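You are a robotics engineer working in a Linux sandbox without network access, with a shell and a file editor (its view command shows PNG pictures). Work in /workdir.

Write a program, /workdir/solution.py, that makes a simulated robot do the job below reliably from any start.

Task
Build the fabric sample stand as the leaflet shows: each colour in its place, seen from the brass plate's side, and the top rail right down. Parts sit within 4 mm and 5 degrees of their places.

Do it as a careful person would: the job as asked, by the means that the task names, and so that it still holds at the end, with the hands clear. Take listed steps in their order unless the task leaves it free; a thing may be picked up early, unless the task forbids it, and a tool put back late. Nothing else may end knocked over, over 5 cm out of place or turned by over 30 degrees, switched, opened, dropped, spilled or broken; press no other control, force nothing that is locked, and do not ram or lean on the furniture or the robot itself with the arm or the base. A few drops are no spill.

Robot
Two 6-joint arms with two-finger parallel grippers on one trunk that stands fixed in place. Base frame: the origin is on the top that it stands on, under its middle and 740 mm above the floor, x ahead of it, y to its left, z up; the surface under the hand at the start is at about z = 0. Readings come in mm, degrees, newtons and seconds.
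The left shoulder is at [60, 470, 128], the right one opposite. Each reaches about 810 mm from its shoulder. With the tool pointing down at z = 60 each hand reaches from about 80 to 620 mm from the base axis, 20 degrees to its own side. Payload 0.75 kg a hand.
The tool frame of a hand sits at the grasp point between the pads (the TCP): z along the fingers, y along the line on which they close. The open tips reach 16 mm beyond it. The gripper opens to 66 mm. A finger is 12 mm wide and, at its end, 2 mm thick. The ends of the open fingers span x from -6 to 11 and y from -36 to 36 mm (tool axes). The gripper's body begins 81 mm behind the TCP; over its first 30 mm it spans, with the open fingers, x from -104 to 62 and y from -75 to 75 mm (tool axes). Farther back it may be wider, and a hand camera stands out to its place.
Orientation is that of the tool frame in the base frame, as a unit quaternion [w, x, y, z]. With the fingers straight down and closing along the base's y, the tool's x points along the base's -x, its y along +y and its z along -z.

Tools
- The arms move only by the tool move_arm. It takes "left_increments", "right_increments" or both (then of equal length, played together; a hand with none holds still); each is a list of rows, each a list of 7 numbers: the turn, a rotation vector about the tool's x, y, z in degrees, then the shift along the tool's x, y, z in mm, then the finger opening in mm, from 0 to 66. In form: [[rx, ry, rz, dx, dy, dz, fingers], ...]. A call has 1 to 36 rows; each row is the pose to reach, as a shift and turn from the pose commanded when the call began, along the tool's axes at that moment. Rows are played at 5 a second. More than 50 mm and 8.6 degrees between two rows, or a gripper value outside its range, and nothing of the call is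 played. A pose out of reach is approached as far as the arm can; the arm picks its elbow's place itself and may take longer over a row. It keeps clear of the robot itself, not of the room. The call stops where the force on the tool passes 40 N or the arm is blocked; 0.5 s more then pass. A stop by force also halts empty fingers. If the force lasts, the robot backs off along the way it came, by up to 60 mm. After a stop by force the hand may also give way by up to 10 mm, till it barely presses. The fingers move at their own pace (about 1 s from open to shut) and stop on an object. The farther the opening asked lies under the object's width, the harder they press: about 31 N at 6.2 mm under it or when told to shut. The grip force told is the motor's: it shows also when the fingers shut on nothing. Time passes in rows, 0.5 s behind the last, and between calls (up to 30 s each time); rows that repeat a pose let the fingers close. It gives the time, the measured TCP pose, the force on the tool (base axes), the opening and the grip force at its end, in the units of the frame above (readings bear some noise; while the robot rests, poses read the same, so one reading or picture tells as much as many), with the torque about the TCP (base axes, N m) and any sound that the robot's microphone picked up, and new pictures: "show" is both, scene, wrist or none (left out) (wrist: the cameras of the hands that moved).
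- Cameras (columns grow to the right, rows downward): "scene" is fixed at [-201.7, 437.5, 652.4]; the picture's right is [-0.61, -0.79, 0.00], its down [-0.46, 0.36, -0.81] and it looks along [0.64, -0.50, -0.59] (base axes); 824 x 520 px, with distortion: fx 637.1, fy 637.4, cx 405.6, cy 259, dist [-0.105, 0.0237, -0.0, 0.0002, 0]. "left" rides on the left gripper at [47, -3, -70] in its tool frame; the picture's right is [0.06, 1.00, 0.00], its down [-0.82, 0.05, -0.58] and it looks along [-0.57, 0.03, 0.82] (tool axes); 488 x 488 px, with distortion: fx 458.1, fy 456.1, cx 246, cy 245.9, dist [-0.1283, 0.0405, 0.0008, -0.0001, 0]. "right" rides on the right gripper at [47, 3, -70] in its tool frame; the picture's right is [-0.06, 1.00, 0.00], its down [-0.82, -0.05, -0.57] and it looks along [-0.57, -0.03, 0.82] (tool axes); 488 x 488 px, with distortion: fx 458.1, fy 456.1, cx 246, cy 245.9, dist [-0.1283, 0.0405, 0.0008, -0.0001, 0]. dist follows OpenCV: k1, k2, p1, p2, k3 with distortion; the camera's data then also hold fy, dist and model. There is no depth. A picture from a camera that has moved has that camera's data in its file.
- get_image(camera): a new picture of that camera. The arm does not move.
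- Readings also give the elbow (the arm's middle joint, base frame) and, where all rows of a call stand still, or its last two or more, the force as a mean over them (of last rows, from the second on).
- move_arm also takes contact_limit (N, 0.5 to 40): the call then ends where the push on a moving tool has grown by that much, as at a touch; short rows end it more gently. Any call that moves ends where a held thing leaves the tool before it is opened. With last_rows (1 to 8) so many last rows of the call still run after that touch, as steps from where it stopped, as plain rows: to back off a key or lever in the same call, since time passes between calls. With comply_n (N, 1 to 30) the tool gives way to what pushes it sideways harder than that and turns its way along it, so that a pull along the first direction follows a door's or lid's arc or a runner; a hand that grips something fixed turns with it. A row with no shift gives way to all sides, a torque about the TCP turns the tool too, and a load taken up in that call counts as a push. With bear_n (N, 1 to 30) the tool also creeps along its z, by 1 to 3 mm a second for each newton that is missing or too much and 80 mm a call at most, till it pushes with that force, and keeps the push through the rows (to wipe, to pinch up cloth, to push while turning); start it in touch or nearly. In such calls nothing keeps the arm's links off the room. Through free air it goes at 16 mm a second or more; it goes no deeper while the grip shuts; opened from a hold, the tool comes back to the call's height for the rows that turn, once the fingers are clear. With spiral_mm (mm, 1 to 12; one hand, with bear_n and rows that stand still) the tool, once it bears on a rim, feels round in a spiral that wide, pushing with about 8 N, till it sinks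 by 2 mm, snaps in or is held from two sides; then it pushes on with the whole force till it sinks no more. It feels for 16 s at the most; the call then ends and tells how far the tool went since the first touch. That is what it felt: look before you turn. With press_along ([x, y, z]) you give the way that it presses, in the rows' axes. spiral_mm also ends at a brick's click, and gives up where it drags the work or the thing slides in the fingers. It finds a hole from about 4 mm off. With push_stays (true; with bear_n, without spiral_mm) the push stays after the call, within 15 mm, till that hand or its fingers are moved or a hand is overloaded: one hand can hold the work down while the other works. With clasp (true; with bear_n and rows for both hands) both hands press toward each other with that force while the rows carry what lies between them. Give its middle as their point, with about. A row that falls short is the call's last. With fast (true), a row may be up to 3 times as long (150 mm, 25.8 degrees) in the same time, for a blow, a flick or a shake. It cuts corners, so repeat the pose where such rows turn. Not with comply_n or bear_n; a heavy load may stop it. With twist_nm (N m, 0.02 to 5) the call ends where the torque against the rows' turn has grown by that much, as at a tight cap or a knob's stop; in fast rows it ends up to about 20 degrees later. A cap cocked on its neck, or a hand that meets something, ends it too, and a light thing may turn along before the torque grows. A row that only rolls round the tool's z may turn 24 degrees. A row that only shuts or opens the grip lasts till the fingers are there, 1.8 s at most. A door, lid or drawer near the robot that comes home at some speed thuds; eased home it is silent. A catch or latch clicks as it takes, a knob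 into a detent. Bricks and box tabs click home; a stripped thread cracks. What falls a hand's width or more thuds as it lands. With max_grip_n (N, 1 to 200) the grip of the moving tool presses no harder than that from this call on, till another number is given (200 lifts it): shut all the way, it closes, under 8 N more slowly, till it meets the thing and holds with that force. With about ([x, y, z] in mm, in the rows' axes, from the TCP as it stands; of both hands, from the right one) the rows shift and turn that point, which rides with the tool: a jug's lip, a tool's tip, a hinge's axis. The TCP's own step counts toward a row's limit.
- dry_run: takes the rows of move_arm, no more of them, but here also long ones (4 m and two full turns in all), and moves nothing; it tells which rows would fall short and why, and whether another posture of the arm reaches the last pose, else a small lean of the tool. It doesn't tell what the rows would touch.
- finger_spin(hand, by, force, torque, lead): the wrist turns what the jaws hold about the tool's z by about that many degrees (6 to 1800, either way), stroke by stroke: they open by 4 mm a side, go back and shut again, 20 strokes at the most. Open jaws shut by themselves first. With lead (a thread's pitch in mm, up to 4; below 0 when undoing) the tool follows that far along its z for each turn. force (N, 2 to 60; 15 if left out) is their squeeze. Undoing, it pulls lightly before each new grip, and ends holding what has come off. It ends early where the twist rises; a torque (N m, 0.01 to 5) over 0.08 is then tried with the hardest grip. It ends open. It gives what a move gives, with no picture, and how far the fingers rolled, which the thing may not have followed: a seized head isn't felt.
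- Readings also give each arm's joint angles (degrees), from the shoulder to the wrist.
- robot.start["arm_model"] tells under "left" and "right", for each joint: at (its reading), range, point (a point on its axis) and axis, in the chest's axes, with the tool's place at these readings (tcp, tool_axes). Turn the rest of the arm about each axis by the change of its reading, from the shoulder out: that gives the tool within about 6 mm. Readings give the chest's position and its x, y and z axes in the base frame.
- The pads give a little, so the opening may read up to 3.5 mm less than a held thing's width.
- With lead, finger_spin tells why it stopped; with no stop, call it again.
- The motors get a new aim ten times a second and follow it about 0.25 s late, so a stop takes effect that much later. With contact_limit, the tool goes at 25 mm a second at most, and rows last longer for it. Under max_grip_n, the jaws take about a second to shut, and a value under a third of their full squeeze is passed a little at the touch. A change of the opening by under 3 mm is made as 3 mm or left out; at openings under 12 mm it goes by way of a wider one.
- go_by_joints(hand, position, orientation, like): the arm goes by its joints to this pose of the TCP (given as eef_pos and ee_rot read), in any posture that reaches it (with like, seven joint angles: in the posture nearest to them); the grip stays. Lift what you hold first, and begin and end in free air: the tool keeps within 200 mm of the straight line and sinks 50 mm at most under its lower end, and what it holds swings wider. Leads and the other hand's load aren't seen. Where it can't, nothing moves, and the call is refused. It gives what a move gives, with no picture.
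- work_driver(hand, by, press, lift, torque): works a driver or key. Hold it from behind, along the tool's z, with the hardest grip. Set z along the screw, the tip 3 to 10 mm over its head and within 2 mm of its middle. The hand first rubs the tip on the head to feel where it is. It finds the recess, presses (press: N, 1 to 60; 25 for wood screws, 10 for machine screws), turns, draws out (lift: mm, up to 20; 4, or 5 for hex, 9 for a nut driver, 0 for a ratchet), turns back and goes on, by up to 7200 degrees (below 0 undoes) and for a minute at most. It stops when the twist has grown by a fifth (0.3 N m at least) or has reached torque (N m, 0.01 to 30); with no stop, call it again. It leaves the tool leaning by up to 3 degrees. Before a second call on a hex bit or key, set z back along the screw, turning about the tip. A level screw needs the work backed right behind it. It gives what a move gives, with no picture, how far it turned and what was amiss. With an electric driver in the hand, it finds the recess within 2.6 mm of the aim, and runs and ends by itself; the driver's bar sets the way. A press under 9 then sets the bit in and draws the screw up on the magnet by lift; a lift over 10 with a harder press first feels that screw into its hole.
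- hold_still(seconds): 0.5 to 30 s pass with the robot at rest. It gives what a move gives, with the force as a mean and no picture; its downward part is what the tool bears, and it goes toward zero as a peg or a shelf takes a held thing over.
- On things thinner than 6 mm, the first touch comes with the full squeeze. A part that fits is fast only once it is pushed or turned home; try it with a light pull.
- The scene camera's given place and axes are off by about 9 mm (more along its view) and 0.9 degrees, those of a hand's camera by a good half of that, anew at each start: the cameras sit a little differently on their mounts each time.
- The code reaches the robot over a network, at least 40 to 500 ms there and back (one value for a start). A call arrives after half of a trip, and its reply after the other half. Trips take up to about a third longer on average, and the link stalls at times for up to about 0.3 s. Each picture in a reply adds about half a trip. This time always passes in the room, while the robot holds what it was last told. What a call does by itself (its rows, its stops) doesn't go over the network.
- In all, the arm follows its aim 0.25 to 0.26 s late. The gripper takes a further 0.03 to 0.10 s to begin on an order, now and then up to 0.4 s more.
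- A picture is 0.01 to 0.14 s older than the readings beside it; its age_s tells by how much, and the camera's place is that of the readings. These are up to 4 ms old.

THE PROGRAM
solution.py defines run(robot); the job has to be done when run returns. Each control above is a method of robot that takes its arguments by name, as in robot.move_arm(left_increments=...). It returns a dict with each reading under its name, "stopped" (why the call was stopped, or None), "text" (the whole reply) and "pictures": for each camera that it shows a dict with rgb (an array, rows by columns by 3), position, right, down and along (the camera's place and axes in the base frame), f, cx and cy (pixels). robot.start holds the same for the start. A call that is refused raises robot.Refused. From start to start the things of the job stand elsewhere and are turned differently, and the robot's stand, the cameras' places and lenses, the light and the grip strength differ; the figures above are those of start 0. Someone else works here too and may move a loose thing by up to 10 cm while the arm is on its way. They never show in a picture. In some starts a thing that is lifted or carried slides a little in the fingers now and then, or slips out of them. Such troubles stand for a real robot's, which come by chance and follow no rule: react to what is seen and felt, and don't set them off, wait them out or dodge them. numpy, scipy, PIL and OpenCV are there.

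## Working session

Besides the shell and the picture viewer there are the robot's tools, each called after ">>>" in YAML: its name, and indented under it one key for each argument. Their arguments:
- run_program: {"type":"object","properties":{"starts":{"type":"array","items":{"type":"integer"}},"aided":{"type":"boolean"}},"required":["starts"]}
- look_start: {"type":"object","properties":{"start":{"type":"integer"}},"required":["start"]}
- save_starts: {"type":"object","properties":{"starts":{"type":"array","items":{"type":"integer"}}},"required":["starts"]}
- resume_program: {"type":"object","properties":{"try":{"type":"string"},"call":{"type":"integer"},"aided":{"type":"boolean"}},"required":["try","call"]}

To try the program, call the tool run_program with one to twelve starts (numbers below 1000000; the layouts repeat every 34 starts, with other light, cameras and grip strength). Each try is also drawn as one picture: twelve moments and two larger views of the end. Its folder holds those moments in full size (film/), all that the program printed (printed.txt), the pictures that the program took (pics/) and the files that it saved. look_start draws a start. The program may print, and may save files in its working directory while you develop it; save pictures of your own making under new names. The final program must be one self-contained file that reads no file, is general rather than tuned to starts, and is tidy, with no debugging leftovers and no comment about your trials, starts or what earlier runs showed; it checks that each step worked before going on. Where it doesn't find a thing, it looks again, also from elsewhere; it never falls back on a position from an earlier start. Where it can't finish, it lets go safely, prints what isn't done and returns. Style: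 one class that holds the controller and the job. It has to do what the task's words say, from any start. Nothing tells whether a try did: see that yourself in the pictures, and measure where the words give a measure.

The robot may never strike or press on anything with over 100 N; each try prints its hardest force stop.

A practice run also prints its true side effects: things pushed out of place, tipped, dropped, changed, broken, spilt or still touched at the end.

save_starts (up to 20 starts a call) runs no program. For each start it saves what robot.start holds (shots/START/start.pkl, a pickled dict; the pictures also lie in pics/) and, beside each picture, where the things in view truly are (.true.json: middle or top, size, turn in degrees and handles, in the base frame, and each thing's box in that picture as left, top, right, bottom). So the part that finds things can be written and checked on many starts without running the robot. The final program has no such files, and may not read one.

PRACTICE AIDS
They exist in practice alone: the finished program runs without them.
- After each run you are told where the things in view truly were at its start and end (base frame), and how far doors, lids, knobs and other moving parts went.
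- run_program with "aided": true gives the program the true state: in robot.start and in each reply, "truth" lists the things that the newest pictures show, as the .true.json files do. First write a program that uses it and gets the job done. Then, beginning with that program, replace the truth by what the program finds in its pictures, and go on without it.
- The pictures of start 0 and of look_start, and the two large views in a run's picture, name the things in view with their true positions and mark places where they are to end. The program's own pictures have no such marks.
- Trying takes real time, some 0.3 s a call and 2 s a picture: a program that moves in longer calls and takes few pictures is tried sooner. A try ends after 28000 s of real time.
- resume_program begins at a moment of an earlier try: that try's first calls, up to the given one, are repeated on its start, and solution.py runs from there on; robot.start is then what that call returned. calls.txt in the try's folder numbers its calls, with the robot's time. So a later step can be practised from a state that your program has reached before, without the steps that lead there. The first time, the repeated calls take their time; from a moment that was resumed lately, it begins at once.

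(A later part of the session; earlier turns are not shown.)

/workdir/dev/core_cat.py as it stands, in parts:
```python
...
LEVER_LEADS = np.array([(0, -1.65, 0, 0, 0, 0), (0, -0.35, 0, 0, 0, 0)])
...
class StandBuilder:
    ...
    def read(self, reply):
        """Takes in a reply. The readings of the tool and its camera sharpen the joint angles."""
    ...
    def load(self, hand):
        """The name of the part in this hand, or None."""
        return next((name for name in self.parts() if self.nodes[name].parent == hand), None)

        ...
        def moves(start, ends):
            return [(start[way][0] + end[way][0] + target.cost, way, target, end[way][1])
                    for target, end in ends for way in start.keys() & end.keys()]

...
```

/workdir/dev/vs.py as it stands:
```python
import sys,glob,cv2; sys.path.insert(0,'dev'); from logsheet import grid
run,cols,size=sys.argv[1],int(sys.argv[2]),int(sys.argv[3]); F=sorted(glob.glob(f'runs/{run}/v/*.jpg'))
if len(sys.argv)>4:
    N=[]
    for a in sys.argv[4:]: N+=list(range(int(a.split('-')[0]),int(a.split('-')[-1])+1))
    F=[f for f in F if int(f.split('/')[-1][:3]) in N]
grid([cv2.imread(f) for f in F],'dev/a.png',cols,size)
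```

View /workdir/dev/a.png

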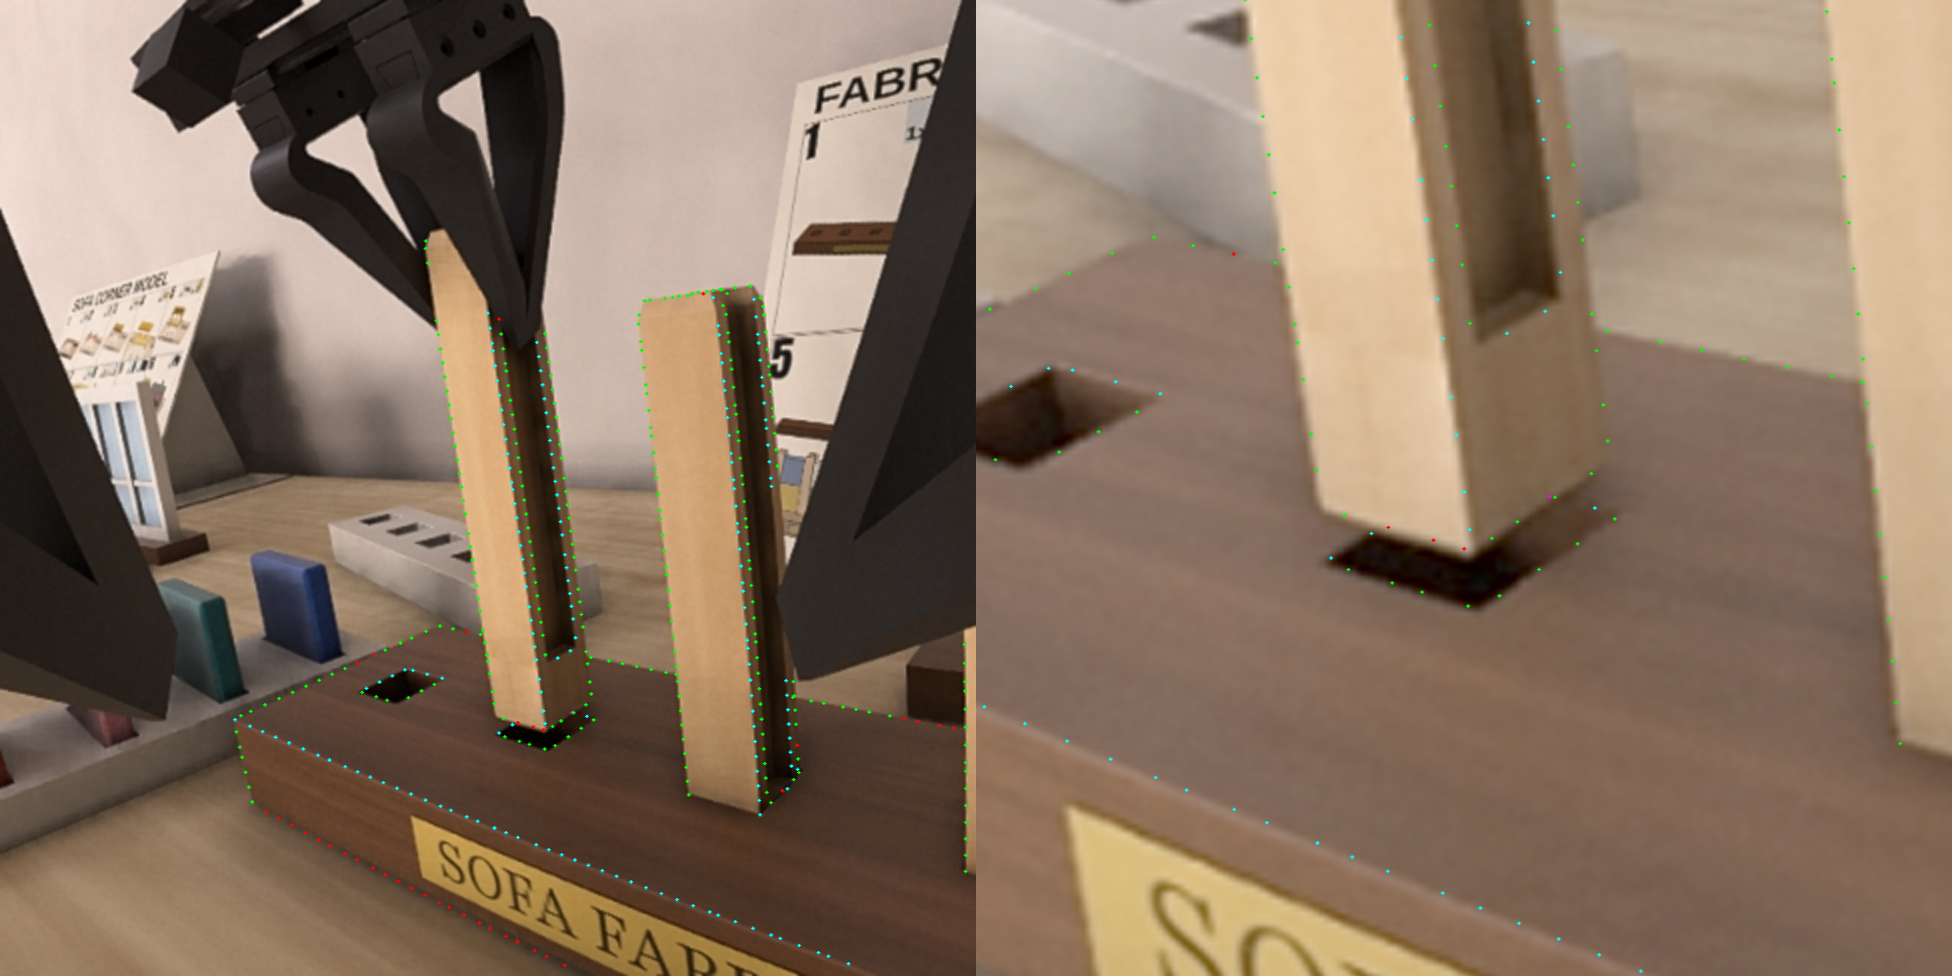

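```bash
cd /workdir && cat > dev/small.py <<'EOF'
exec(open('dev/off.py').read())
def lead(L,way,q):
    lever=math.sin(math.radians(q[1]+11))+0.6*math.sin(math.radians(q[1]+q[2])); return (L+lever*LEVER_LEADS)[way,np.arange(6)]
D=[]
for run in sys.argv[1:]:
    M=pickle.load(open(f'runs/{run}/moves.pkl','rb')); prev={}; 
    for h,q0,q1,q,leads,way,n in M:
        if h in prev:
            L,pc,pq,pw=prev[h]; off=(q1+lead(L,way,q1)-q)
            if pc is not None and n==1: D.append((q-q0,off-pc+(q-q0),way,pw,pc,off,q1-q0))
        else: off=None
        prev[h]=(leads,off,q,way)
print(len(D))
for j in(0,2,3,4):
    print('joint',j,'(before, dcmd, dq, after)')
    print('  '.join(f"({d[4][j]:+.2f} {d[1][j]:+.2f} {d[0][j]:+.2f} {d[5][j]:+.2f})" for d in sorted(D,key=lambda d:d[1][j])[::2]))
EOF
python3 dev/small.py 016_start0 016_start22
```

```text
97
joint 0 (before, dcmd, dq, after)
(+0.20 -0.47 -0.10 -0.17)  (+0.08 -0.42 -0.05 -0.30)  (+0.22 -0.41 -0.14 -0.05)  (+0.10 -0.37 -0.14 -0.14)  (+0.21 -0.37 +0.02 -0.17)  (+0.14 -0.35 -0.12 -0.09)  (+0.09 -0.32 +0.02 -0.25)  (+0.07 -0.29 -0.12 -0.10)  (+0.06 -0.28 -0.12 -0.09)  (-0.00 -0.27 -0.03 -0.24)  (-0.00 -0.23 -0.04 -0.19)  (-0.07 -0.09 -0.10 -0.07)  (-0.14 -0.08 -0.06 -0.16)  (-0.12 -0.08 -0.03 -0.17)  (-0.12 -0.07 -0.12 -0.07)  (+0.18 -0.05 -0.01 +0.14)  (-0.30 -0.04 -0.05 -0.29)  (-0.09 -0.03 -0.06 -0.07)  (-0.26 -0.03 -0.16 -0.13)  (-0.17 -0.02 -0.01 -0.19)  (+0.24 -0.01 +0.08 +0.15)  (+0.15 -0.01 +0.11 +0.03)  (-0.29 -0.01 -0.12 -0.17)  (+0.14 -0.00 +0.15 -0.00)  (-0.20 +0.00 -0.05 -0.14)  (-0.24 +0.00 -0.17 -0.07)  (+0.21 +0.00 +0.04 +0.18)  (-0.28 +0.01 -0.16 -0.10)  (+0.07 +0.02 +0.09 -0.00)  (-0.09 +0.02 +0.02 -0.09)  (+0.22 +0.02 +0.09 +0.15)  (-0.11 +0.03 -0.01 -0.07)  (-0.07 +0.03 -0.01 -0.03)  (-0.16 +0.04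 +0.01 -0.13)  (-0.33 +0.04 -0.11 -0.18)  (+0.24 +0.05 +0.19 +0.10)  (+0.04 +0.06 +0.05 +0.06)  (+0.18 +0.08 +0.12 +0.13)  (+0.22 +0.09 +0.10 +0.21)  (-0.07 +0.26 +0.12 +0.07)  (-0.07 +0.27 +0.06 +0.14)  (-0.16 +0.31 +0.01 +0.14)  (-0.12 +0.32 +0.02 +0.18)  (-0.09 +0.33 +0.02 +0.22)  (-0.15 +0.36 +0.01 +0.19)  (-0.11 +0.37 +0.02 +0.24)  (-0.17 +0.39 -0.00 +0.22)  (-0.24 +0.41 +0.09 +0.08)  (-0.04 +0.45 +0.19 +0.22)
joint 2 (before, dcmd, dq, after)
(+0.13 -1.11 -0.28 -0.69)  (-0.15 -0.95 -0.48 -0.62)  (-0.32 -0.85 -0.70 -0.46)  (-0.21 -0.80 -0.48 -0.52)  (-0.19 -0.74 -0.77 -0.17)  (-0.27 -0.67 -0.37 -0.57)  (-0.35 -0.63 -0.41 -0.58)  (-0.06 -0.60 -0.38 -0.28)  (-0.32 -0.49 -0.01 -0.80)  (-0.30 -0.44 +0.02 -0.76)  (-0.40 -0.41 -0.02 -0.79)  (+0.31 -0.29 +0.52 -0.49)  (-0.56 -0.25 +0.05 -0.85)  (-0.52 -0.22 +0.00 -0.74)  (+0.26 -0.18 +0.50 -0.42)  (+0.06 -0.15 +0.26 -0.35)  (+0.32 -0.14 +0.26 -0.08)  (-0.63 -0.13 -0.04 -0.72)  (-0.56 -0.11 +0.01 -0.68)  (-0.68 -0.07 -0.19 -0.56)  (-0.66 -0.06 -0.15 -0.57)  (+0.21 -0.03 +0.06 +0.13)  (-0.76 -0.02 -0.13 -0.65)  (+0.20 -0.02 +0.32 -0.15)  (+0.08 -0.02 +0.26 -0.20)  (-0.85 -0.01 -0.19 -0.67)  (-0.79 +0.01 -0.04 -0.75)  (-0.24 +0.02 +0.10 -0.31)  (-0.13 +0.03 +0.52 -0.62)  (+0.15 +0.03 +0.05 +0.13)  (-0.02 +0.03 +0.10 -0.09)  (-0.02 +0.04 +0.64 -0.62)  (-0.05 +0.06 +0.06 -0.05)  (-0.31 +0.07 +0.08 -0.32)  (-0.85 +0.08 -0.12 -0.66)  (-0.19 +0.09 +0.23 -0.32)  (+0.02 +0.11 +0.14 -0.01)  (+0.06 +0.13 +0.10 +0.09)  (+0.16 +0.16 -0.03 +0.34)  (-0.94 +0.16 -0.03 -0.74)  (-0.48 +0.18 +0.01 -0.31)  (-1.10 +0.23 -0.26 -0.61)  (-0.28 +0.26 +0.48 -0.49)  (-0.49 +0.27 -0.00 -0.22)  (-0.62 +0.36 +0.13 -0.39)  (-0.38 +0.45 +0.64 -0.57)  (-0.46 +0.45 +0.18 -0.19)  (-0.57 +0.80 +0.02 +0.21)  (-0.78 +1.15 +0.61 -0.24)
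joint 3 (before, dcmd, dq, after)
(+0.28 -0.61 -0.61 +0.28)  (-0.27 -0.47 -0.07 -0.67)  (+0.37 -0.44 -0.10 +0.03)  (+0.41 -0.42 -0.22 +0.21)  (-0.13 -0.37 -0.14 -0.37)  (-0.07 -0.36 -0.04 -0.39)  (+0.09 -0.34 -0.35 +0.10)  (-0.15 -0.32 -0.34 -0.13)  (+0.41 -0.31 +0.59 -0.50)  (+0.20 -0.29 -0.19 +0.10)  (-0.52 -0.27 -0.17 -0.62)  (+0.28 -0.26 +0.42 -0.39)  (+0.05 -0.22 -0.21 +0.04)  (-0.30 -0.21 -0.25 -0.26)  (-0.07 -0.17 -0.11 -0.14)  (-0.41 -0.14 -0.11 -0.44)  (+0.13 -0.13 -0.06 +0.06)  (+0.33 -0.11 +0.18 +0.04)  (+0.10 -0.11 -0.29 +0.28)  (-0.14 -0.08 -0.00 -0.22)  (-0.50 -0.05 -0.01 -0.54)  (-0.20 -0.04 +0.00 -0.24)  (-0.05 -0.03 -0.07 -0.01)  (-0.49 -0.02 -0.21 -0.31)  (-0.02 -0.01 +0.08 -0.11)  (+0.03 -0.00 -0.01 +0.04)  (+0.40 +0.00 +0.29 +0.10)  (-0.78 +0.02 -0.25 -0.52)  (+0.25 +0.02 +0.01 +0.27)  (-0.22 +0.03 -0.35 +0.17)  (-0.08 +0.05 -0.15 +0.12)  (+0.48 +0.06 +0.21 +0.34)  (-0.28 +0.07 +0.06 -0.27)  (+0.04 +0.08 +0.01 +0.11)  (-0.56 +0.16 -0.10 -0.30)  (-0.01 +0.17 +0.05 +0.11)  (-0.00 +0.20 +0.15 +0.05)  (+0.12 +0.21 +0.01 +0.31)  (-0.39 +0.22 -0.63 +0.46)  (-0.27 +0.26 +0.05 -0.07)  (-0.21 +0.29 +0.38 -0.31)  (+0.12 +0.29 +0.05 +0.37)  (-0.21 +0.32 +0.21 -0.11)  (-0.50 +0.34 -0.02 -0.14)  (+0.03 +0.36 +0.19 +0.20)  (-0.20 +0.39 +0.40 -0.21)  (-0.59 +0.44 -0.13 -0.02)  (+0.21 +0.53 +0.23 +0.51)  (-0.14 +0.62 +0.20 +0.28)
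joint 4 (before, dcmd, dq, after)
(+0.57 -0.92 -0.25 -0.11)  (+0.16 -0.79 -0.22 -0.41)  (+0.15 -0.65 +0.19 -0.68)  (+0.32 -0.60 -0.23 -0.05)  (+0.07 -0.57 -0.26 -0.24)  (+0.01 -0.52 -0.58 +0.07)  (+0.18 -0.49 +0.10 -0.40)  (+0.22 -0.45 -0.22 -0.00)  (+0.08 -0.38 +0.00 -0.31)  (-0.16 -0.36 -0.29 -0.23)  (-0.11 -0.35 -0.26 -0.21)  (+0.04 -0.30 +0.02 -0.29)  (-0.23 -0.27 -0.30 -0.20)  (-0.04 -0.23 +0.07 -0.34)  (-0.04 -0.19 +0.07 -0.30)  (-0.20 -0.13 -0.03 -0.30)  (-0.34 -0.13 -0.04 -0.43)  (-0.13 -0.10 +0.04 -0.27)  (+0.20 -0.10 +0.21 -0.11)  (-0.22 -0.09 -0.01 -0.30)  (-0.43 -0.08 -0.30 -0.22)  (-0.29 -0.06 +0.01 -0.35)  (-0.11 -0.05 +0.28 -0.44)  (-0.30 -0.03 -0.30 -0.03)  (-0.55 -0.01 -0.10 -0.46)  (-0.35 +0.02 -0.29 -0.05)  (+0.19 +0.02 +0.02 +0.20)  (-0.41 +0.08 -0.29 -0.04)  (+0.22 +0.09 +0.26 +0.05)  (+0.22 +0.09 +0.19 +0.13)  (-0.42 +0.13 -0.28 -0.01)  (+0.02 +0.21 +0.39 -0.16)  (-0.12 +0.26 -0.05 +0.19)  (+0.06 +0.31 +0.03 +0.33)  (+0.21 +0.33 +0.70 -0.15)  (+0.29 +0.39 +0.55 +0.13)  (-0.01 +0.50 +0.04 +0.45)  (-0.21 +0.51 +0.30 +0.01)  (-0.28 +0.55 +0.19 +0.08)  (-0.00 +0.60 +0.50 +0.10)  (-0.46 +0.62 -0.06 +0.23)  (+0.07 +0.64 +0.43 +0.28)  (-0.51 +0.65 -0.08 +0.22)  (+0.03 +0.67 +0.21 +0.49)  (-0.22 +0.73 +0.43 +0.07)  (-0.68 +0.74 -0.09 +0.15)  (-0.36 +0.80 +0.74 -0.31)  (-0.30 +0.84 +0.38 +0.16)  (-0.47 +0.94 +0.35 +0.13)
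```

```bash
cd /workdir && python3 dev/vs.py 016_start22 4 440 69 73 74 4 && cp dev/a.png dev/b.png && python3 dev/vs.py 016_start0 4 440 109-112 && python3 -c "
import cv2,numpy as np
cv2.imwrite('dev/a.png',np.vstack([cv2.imread('dev/b.png'),cv2.imread('dev/a.png')]))"; for s in 0 21 22; do grep ' spot \|MARK survey' runs/016_start$s/out.txt | cut -c1-100; done
```

```text
[6 t19 c1] spot 1 base 0.53 [ 344.1 -112.    -0.     0.     0.    -2.5]
[21 t66 c4] spot 8 right rack 0.55 [ 331.7 -407.1    0.1   -0.     0.   -21. ]
[23 t71 c6] spot 9 right rack 0.68 [ 330.9 -407.1    0.     0.     0.   -20.9]
[25 t78 c7] spot 10 rail 0.74 [ 475.2 -139.6   -0.2   -0.    -0.    -5.1]
[41 t133 c10] spot 17 left rack 0.61 [354.7 193.1   0.    0.   -0.  -15.1]
[43 t140 c13] spot 18 post rack 0.71 [549.7 165.5   0.3   0.    0.  -24.7]
[44 t146 c13] MARK survey
[6 t16 c1] spot 1 base 0.71 [329.   -5.   -0.    0.   -0.   -0.1]
[21 t60 c4] spot 8 right rack 0.62 [ 317.4 -256.1    0.1    0.    -0.     1.3]
[23 t66 c5] spot 9 rail 0.79 [ 476.  -154.6   -0.     0.    -0.     3.3]
[39 t118 c8] spot 16 left rack 0.63 [285.2 255.1   0.1  -0.   -0.   -6. ]
[41 t125 c10] spot 17 post rack 0.54 [493.7 297.3   0.4   0.    0.  -16.8]
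[43 t130 c12] spot 18 post rack 0.63 [494.1 297.3   0.2   0.    0.  -16.8]
[45 t134 c15] spot 19 post rack 0.61 [494.3 297.1   0.2   0.    0.  -16.8]
[47 t140 c18] spot 20 post rack 0.69 [494.2 296.8   0.    0.    0.  -17. ]
[49 t146 c21] spot 21 post rack 0.61 [494.1 297.4   0.1   0.    0.  -16.8]
[51 t151 c24] spot 22 post rack 0.64 [494.2 297.3   0.1   0.    0.  -16.9]
[52 t158 c24] MARK survey
[7 t20 c1] spot 1 base 0.57 [330.1 -43.6   0.   -0.    0.    5.6]
[9 t25 c2] spot 2 base 0.75 [332.5 -42.1   0.1   0.    0.    5. ]
[24 t70 c5] spot 9 right rack 0.74 [ 213.4 -294.7    0.1   -0.    -0.     4.9]
[26 t76 c7] spot 10 rail 0.78 [ 458.7 -246.4    0.     0.    -0.    -6.9]
[42 t129 c10] spot 17 left rack 0.81 [212.9 229.    0.2   0.    0.   28.1]
[44 t137 c13] spot 18 post rack 0.69 [514.7 250.7   0.2  -0.    0.   -2. ]
[45 t144 c13] MARK survey
```

View /workdir/dev/a.png

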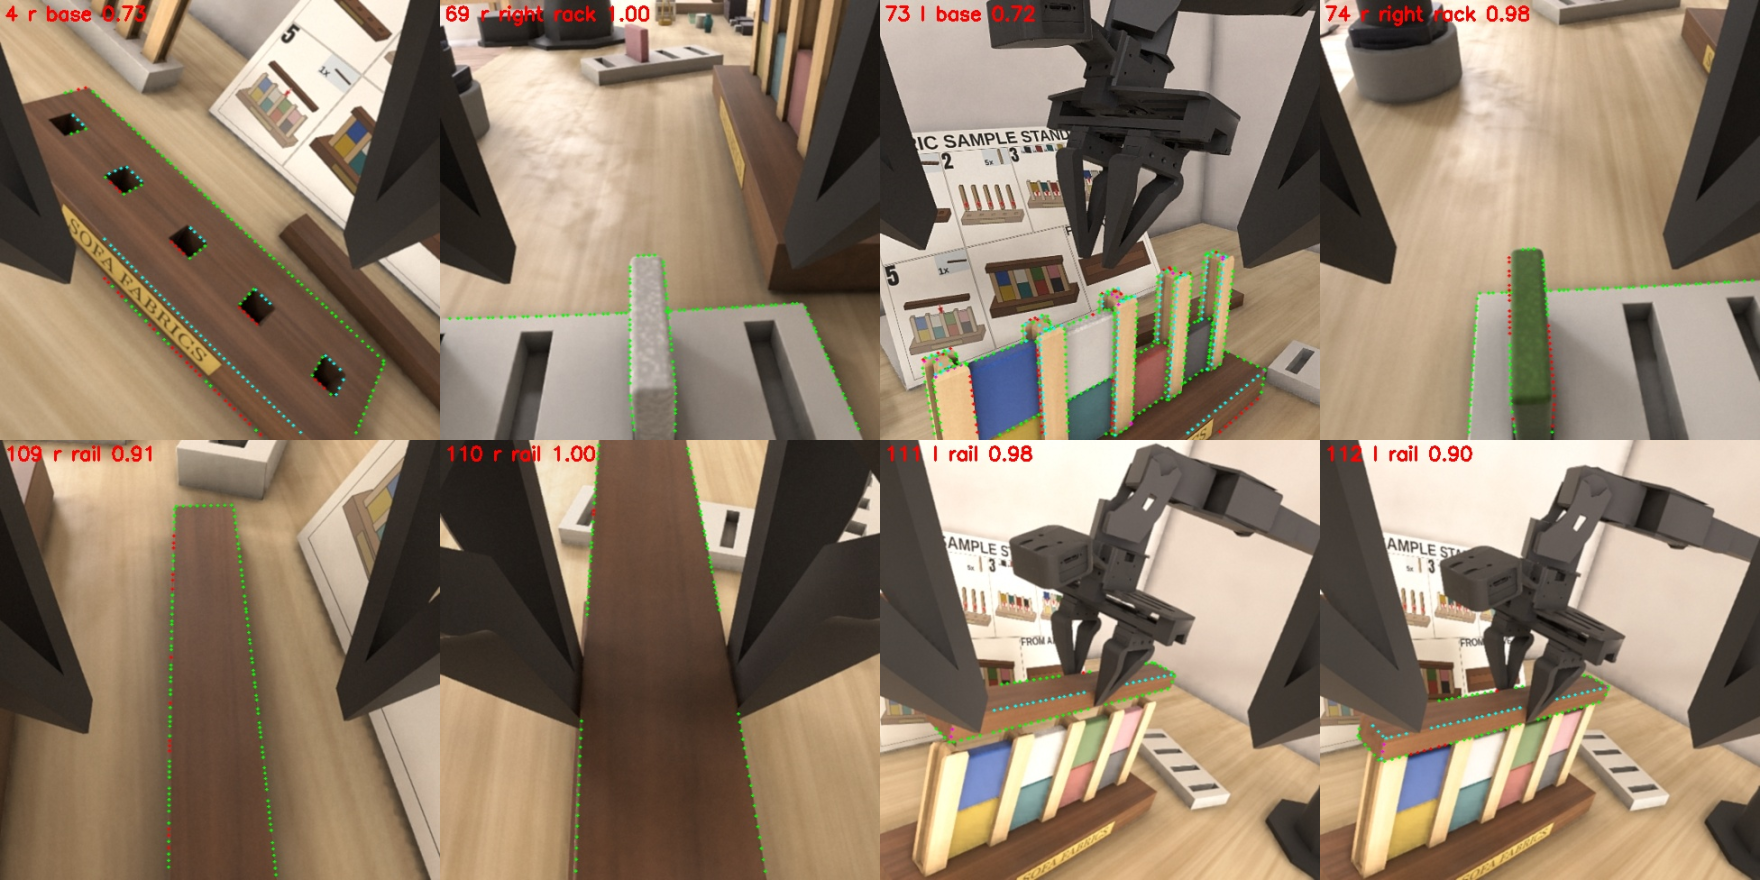

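```bash
cd /workdir; ls; wc -l src/*.py dev/*.py; cat src/a_head.py
```

```text
__pycache__
dev
pics
runs
shots
solution.py
src
start0
   281 src/a_head.py
   107 src/b_model.py
   176 src/c_vision.py
   166 src/d_motion.py
    90 src/e_survey.py
   149 src/f_handling.py
    19 dev/ba1.py
    37 dev/ba2.py
    20 dev/bases.py
    39 dev/calib_ba.py
    64 dev/calib_fit.py
    49 dev/calib_run.py
   969 dev/core_cat.py
    11 dev/fake.py
    83 dev/harness.py
    32 dev/kin.py
    13 dev/layouts.py
    25 dev/leads.py
    32 dev/lib0.py
    11 dev/logsheet.py
    15 dev/mont.py
    19 dev/mont2.py
    68 dev/mot0.py
    25 dev/off.py
    13 dev/plot.py
    10 dev/rv.py
     4 dev/s1.py
    29 dev/s2.py
    15 dev/s3.py
    14 dev/sheet.py
     6 dev/show.py
    16 dev/small.py
    14 dev/t1.py
    18 dev/t2.py
    35 dev/t3.py
    11 dev/t4.py
    19 dev/t5.py
    36 dev/t6.py
     8 dev/t7.py
    28 dev/vis0.py
     7 dev/vs.py
  2783 total
"""Builds the fabric sample stand: five posts, two rows of tiles and the top rail.

Lengths are in mm and angles in degrees; a pose is a 4 x 4 matrix. The program keeps a model
of the scene as a tree of poses (arms, hand cameras, parts). A Kalman filter fits the edges of
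that model to the hand cameras' pictures, which locates the parts and calibrates the arms.
"""
import itertools
import math
from types import SimpleNamespace

import cv2
import numpy as np
from numpy.linalg import inv, norm
from scipy.linalg import block_diag
from scipy.spatial import ConvexHull
from scipy.spatial.transform import Rotation

# The arms: shoulder place, link lengths, and the joint ranges that the program uses.
SIDE = {"left": 1, "right": -1}
OTHER = {"left": "right", "right": "left"}
SHOULDER = (60.0, 470.0, 128.0)
UPPER_ARM, FOREARM, HAND = (59.55, 300.0), 300.0, 199.7
REACH = 592.0
LOWEST = np.array([-170, -95, 15, -165, 8, -168])
HIGHEST = np.array([170, 65, 170, 165, 122, 168])

# How far each joint's command must lie from where the joint is to stop, coming from above or from below.
# The shoulder's lead also grows with the lever of the arm's weight.
LEADS = np.array([(-0.12, -0.6, -0.8, -0.15, -0.3, -0.15), (0.1, 0.25, 0.1, 0.2, 0.08, 0.15)])
LEVER_LEADS = np.array([(0, -1.65, 0, 0, 0, 0), (0, -0.35, 0, 0, 0, 0)])
OPEN = 66.0

# The leaflet: the colours from left to right as seen from the brass plate, bottom row first.
ROWS = (("yellow", "teal", "red", "black"), ("blue", "white", "green", "pink"))
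PITCH = 68.0
RACK_PITCH = 48.0
BASE_TOP = 34.0
SOCKET_FLOOR = 12.0
POST_HEIGHT = 146.0
TILE_SIDE = 57.0
RAIL_POCKET = 10.0

# Colours relative to the table's wood, as logarithms of red, green and blue.
TINT = {
    "dark wood": (-0.33, -0.43, -0.39), "grey": (0.07, 0.14, 0.29), "light wood": (0.15, 0.1, 0.05),
}


def shift(x=0.0, y=0.0, z=0.0):
    pose = np.eye(4)
    pose[:3, 3] = x, y, z
    return pose


def turn(axis, degrees):
    """The pose turned about axis 0, 1 or 2."""
    c, s = math.cos(math.radians(degrees)), math.sin(math.radians(degrees))
    i, j = (axis + 1) % 3, (axis + 2) % 3
    pose = np.eye(4)
    pose[i, i], pose[i, j], pose[j, i], pose[j, j] = c, -s, s, c
    return pose


def down(heading=0.0, lean=0.0):
    """The tool pointing down and leaning toward this heading, with its camera on the low side."""
    return turn(2, heading) @ turn(1, 180 - lean)


def frame(six):
    """The pose with this shift and rotation vector."""
    pose = shift(*six[:3])
    pose[:3, :3] = cv2.Rodrigues(np.radians(np.asarray(six[3:], float)))[0]
    return pose


def coords(pose):
    """The shift and rotation vector of a pose."""
    return np.r_[pose[:3, 3], Rotation.from_matrix(pose[:3, :3]).as_rotvec(degrees=True)]


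def put(pose, points):
    return points @ pose[:3, :3].T + pose[:3, 3]


def unit(vectors):
    return vectors / np.maximum(norm(vectors, axis=-1, keepdims=True), 1e-9)


def slope(function, at, step=1e-3):
    value = function(at)
    return np.stack([(function(at + d) - value) / step for d in np.eye(len(at)) * step], -1)


def links(hand, q):
    """The frames of the six joints, the last of them at the grasp point."""
    s = -SIDE[hand]
    waist = shift(*np.multiply(SHOULDER, (1, -s, 1))) @ turn(2, s * q[0])
    shoulder = waist @ turn(1, q[1])
    elbow = shoulder @ shift(UPPER_ARM[0], 0, UPPER_ARM[1]) @ turn(1, q[2])
    forearm = elbow @ shift(z=FOREARM) @ turn(2, s * q[3])
    wrist = forearm @ turn(1, q[4])
    return waist, shoulder, elbow, forearm, wrist, wrist @ shift(z=HAND) @ turn(2, s * q[5])


def forward(hand, q):
    return links(hand, q)[5]


def inverse(hand, pose, reach=REACH):
    """The joint angles for a tool pose, or None if it is out of range."""
    s = -SIDE[hand]
    wrist = pose[:3, 3] - HAND * pose[:3, 2] - np.multiply(SHOULDER, (1, -s, 1))
    far, upper = norm(wrist), math.hypot(*UPPER_ARM)
    if not 120 < far < reach:
        return None
    bend = math.degrees(math.atan2(*UPPER_ARM))
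    heading = math.degrees(math.atan2(wrist[1], wrist[0]))
    q1 = math.degrees(math.atan2(math.hypot(*wrist[:2]), wrist[2])
                      - math.acos((upper ** 2 + far ** 2 - FOREARM ** 2) / (2 * upper * far))) - bend
    q2 = 180 + bend - math.degrees(math.acos((upper ** 2 + FOREARM ** 2 - far ** 2) / (2 * upper * FOREARM)))
    r = (turn(2, heading) @ turn(1, q1 + q2))[:3, :3].T @ pose[:3, :3]
    q3, q5 = s * np.degrees(np.arctan2((r[1, 2], r[2, 1]), (r[0, 2], -r[2, 0])))
    q = np.array([s * heading, q1, q2, q3, math.degrees(math.acos(np.clip(r[2, 2], -1, 1))), q5])
    return q if (q > LOWEST).all() and (q < HIGHEST).all() else None


def slab(x, y, z):
    """The corners of a box; each argument is a range, a half width, or for z a single height."""
    spans = [v if np.ndim(v) else (-v, v) for v in (x, y)]
    return np.array(list(itertools.product(*spans, np.atleast_1d(z))), float)


def mirrored(corners, axis):
    return [corners, corners * np.where(np.arange(3) == axis, -1, 1)]


def solid(pieces, rounding=0.0, step=2.0):
    """A shape made of convex pieces: their planes, and samples along its outward edges."""
    planes, edges = [], []
    for corners in pieces:
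        faces = np.unique(ConvexHull(corners).equations.round(5), axis=0)
        planes.append(faces)
        on = np.abs(corners @ faces[:, :3].T + faces[:, 3]) < 0.01
        for i, j in itertools.combinations(range(len(faces)), 2):
            ends = corners[on[:, i] & on[:, j]]
            if len(ends) > 1:
                along = unit(np.cross(faces[i, :3], faces[j, :3]))
                a, b = ends[np.argsort(ends @ along)[[0, -1]]]
                count = max(1, round(norm(b - a) / step))
                edges += [(a + (b - a) * (k + 0.5) / count, along, faces[i, :3], faces[j, :3]) for k in range(count)]
    most = max(map(len, planes))
    planes = np.array([np.pad(p, ((0, most - len(p)), (0, 0)), "edge") for p in planes])
    points, along, one, two = np.swapaxes(edges, 0, 1)
    cos = (one * two).sum(1, keepdims=True)
    bare = np.ones(len(points), bool)
    for a, b in ((one, two), (two, one)):
        bare &= clearance(planes, points + 0.2 * a - 0.3 * unit(b - cos * a)) > 0
    planes[..., 3] -= rounding
    corners = np.vstack(pieces)
    skin = np.vstack([corners, (points + rounding * (one + two))[bare][::math.ceil(8 / step)]])
    return SimpleNamespace(planes=planes, points=points[bare], along=along[bare], step=step, rounding=rounding, skin=skin,
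                           faces=np.stack([one, two], 1)[bare], sharp=cos[bare, 0] < 0.5,
                           low=corners.min(0) - rounding, high=corners.max(0) + rounding)


def clearance(planes, points):
    """About how far each point lies outside a shape; below zero inside it."""
    return (planes[..., :3] @ points.T + planes[..., 3:]).max(1).min(0)


def shadowed(planes, points, eye, slack):
    """Whether the shape, grown by slack, lies between each point and the eye."""
    near = planes[..., :3] @ points.T + planes[..., 3:] - slack
    drop = near - (planes[..., :3] @ eye + planes[..., 3] - slack)[..., None]
    cross = near / np.where(np.abs(drop) < 1e-9, 1e-9, drop)
    enter = np.where(drop > -1e-9, cross, 0).max(1).clip(0)
    leave = np.where(drop > -1e-9, 1, cross).min(1).clip(None, 1)
    return (enter < leave).any(0)


def camera_pose(picture):
    pose = shift(*picture["position"])
    pose[:3, :3] = Rotation.from_matrix(np.c_[picture["right"], picture["down"], picture["along"]]).as_matrix()
    return pose


def project(view, points):
    """The pixels of points that are given in the camera's frame."""
    k1, k2, p1, p2 = view.dist[:4]
    depth = np.maximum(points[..., 2], 1)
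    x, y = points[..., 0] / depth, points[..., 1] / depth
    r = np.minimum(x * x + y * y, 1.5)
    gain = 1 + k1 * r + k2 * r * r
    return np.stack([x * gain + 2 * p1 * x * y + p2 * (r + 2 * x * x),
                     y * gain + 2 * p2 * x * y + p1 * (r + 2 * y * y)], -1) * view.focus + view.centre


def pick(image, pixels, *layer):
    """The image's values at these pixels; outside of it, those of its border."""
    rows, columns = image.shape[len(layer):][:2]
    index = (pixels + 0.5).astype(int)
    return image[(*layer, index[..., 1].clip(0, rows - 1), index[..., 0].clip(0, columns - 1))]


def shades(logs):
    """Brightness and two weighted colour differences from logarithms of red, green and blue."""
    return np.asarray(logs, np.float32) @ np.float32([[1 / 3, 3, 0], [1 / 3, -3, 2], [1 / 3, 0, -2]])


def separation(movers, poses, fixed, far=40.0):
    """For each pose of some moving shapes, their least distance from fixed shapes and the table."""
    least = np.full(len(poses), far)
    for shape, local in movers:
        places = poses @ local
        least = np.minimum(least, (shape.skin @ places[:, 2, :3].T + places[:, 2, 3]).min(0))
        for other, pose in fixed:
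            into = inv(pose) @ places
            centres = into[:, :3, :3] @ (shape.low + shape.high) / 2 + into[:, :3, 3]
            apart = norm(np.maximum(other.low - centres, centres - other.high).clip(0), axis=1)
            near = np.flatnonzero(apart < norm(shape.high - shape.low) / 2 + far)
            for probe, body, moves in ((shape, other, into[near]), (other, shape, inv(into[near]))):
                points = probe.skin @ moves[:, :3, :3].transpose(0, 2, 1) + moves[:, None, :3, 3]
                index = np.nonzero(((points > body.low - far) & (points < body.high + far)).all(-1))
                np.minimum.at(least, near[index[0]], clearance(body.planes, points[index]))
    return least


def make_shapes():
    """The parts stand on z = 0 with their row along y; the hand's pieces are in tool axes."""
    walls = [-170, *np.add.outer(PITCH * np.arange(-2, 3), (-10.4, 10.4)).ravel(), 170]
    base = mirrored(slab((11.4, 50), 170, (0, BASE_TOP)), 0)
    base += [slab(11.4, span, (SOCKET_FLOOR, BASE_TOP)) for span in np.reshape(walls, (-1, 2))]
    base += [slab(11.4, 170, (0, SOCKET_FLOOR))]
    flange = np.vstack([slab((7, 11), 10, (20, POST_HEIGHT - 4)), slab((8.5, 10), 8.8, POST_HEIGHT)])
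    web = np.vstack([slab(7, 5, (20, POST_HEIGHT - 6)), slab(7, 3, POST_HEIGHT)])
    foot = np.vstack([slab(11, 10, (2, 20)), slab(10, 9, 0)])
    finger = np.vstack([slab((-4, 6), (0, 2), 16), slab((-26, 26), (4, 25), -44), slab(21, (7, 27), -81)])
    palm = [slab((-27, 23), 75, (-102, -81)), slab((-38, 30), 32, (-230, -102)), slab((23, 60), 13, (-88, -64)),
            slab((-110, -27), 25, (-140, -90))]
    leaflet = np.vstack([slab((190, 390), (-300, 135), 0), slab((320, 390), (-300, 135), 270)])
    return {
        "base": solid(base),
        "post": solid([*mirrored(flange, 0), web, foot]),
        "tile": solid([slab(4, TILE_SIDE / 2 - 2, (2, TILE_SIDE - 2))], rounding=2),
        "rail": solid([slab(17, 153, (0, 20))]),
        "post rack": solid([slab(30, 120, (0, 28))]),
        "tile rack": solid([slab(95, 39, (0, 20))]),
        "finger": solid([finger], step=5),
        "palm": solid(palm, step=10),
        "link": solid([slab(42, 42, (-30, FOREARM + 30))], step=25),
        "robot": solid([slab(55, 55, (0, 900)), *mirrored(slab((-40, 160), (370, 570), (0, 60)), 1)], step=40),
        "backdrop": solid([leaflet, slab((375, 400), 900, (0, 900))], step=20),
    }


def make_grips():
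    """The ways to hold each kind of part: the tool's pose in its frame, its width there, and a cost."""
    def grip(tool, width, cost):
        return SimpleNamespace(tool=tool, width=width, cost=cost)

    post = [grip(shift(z=POST_HEIGHT - 18) @ down(heading, lean) @ shift(z=-back), 22 if heading % 180 else 20,
                 abs(lean - 20) / 150 + back / 20)
            for heading, lean, back in itertools.product((0, 90, 180, 270), (-45, 0, 15, 25, 35, 45, 60), (0, 8))
            if heading % 180 or abs(lean) > 20]
    tile = [grip(shift(z=TILE_SIDE - 8) @ turn(2, heading) @ shift(x=along) @ down(0, lean), 12, lean / 200 + abs(along) / 100)
            for heading, lean, along in itertools.product((90, 270), (0, 10, 20, 30, 40), (-6, 0))]
    rail = [grip(shift(z=21) @ down(heading, lean), 34, lean / 100) for heading in (90, 270) for lean in (0, 10, 20, 30)]
    return {"post": post, "tile": tile, "rail": rail}


def make_seat(parent, local, rim=0.0, fall=0.0, cost=0.0):
    """A place for a part, which enters it at the height of the rim and may slide down the last of the fall."""
    return SimpleNamespace(parent=parent, local=local, rim=rim, fall=fall, cost=cost)


def both_ways(seat):
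    return seat, make_seat(seat.parent, seat.local @ turn(2, 180), seat.rim, seat.fall, seat.cost + 0.6)


def backed_off(tool):
    return shift(z=15) @ tool @ shift(z=-45)
```

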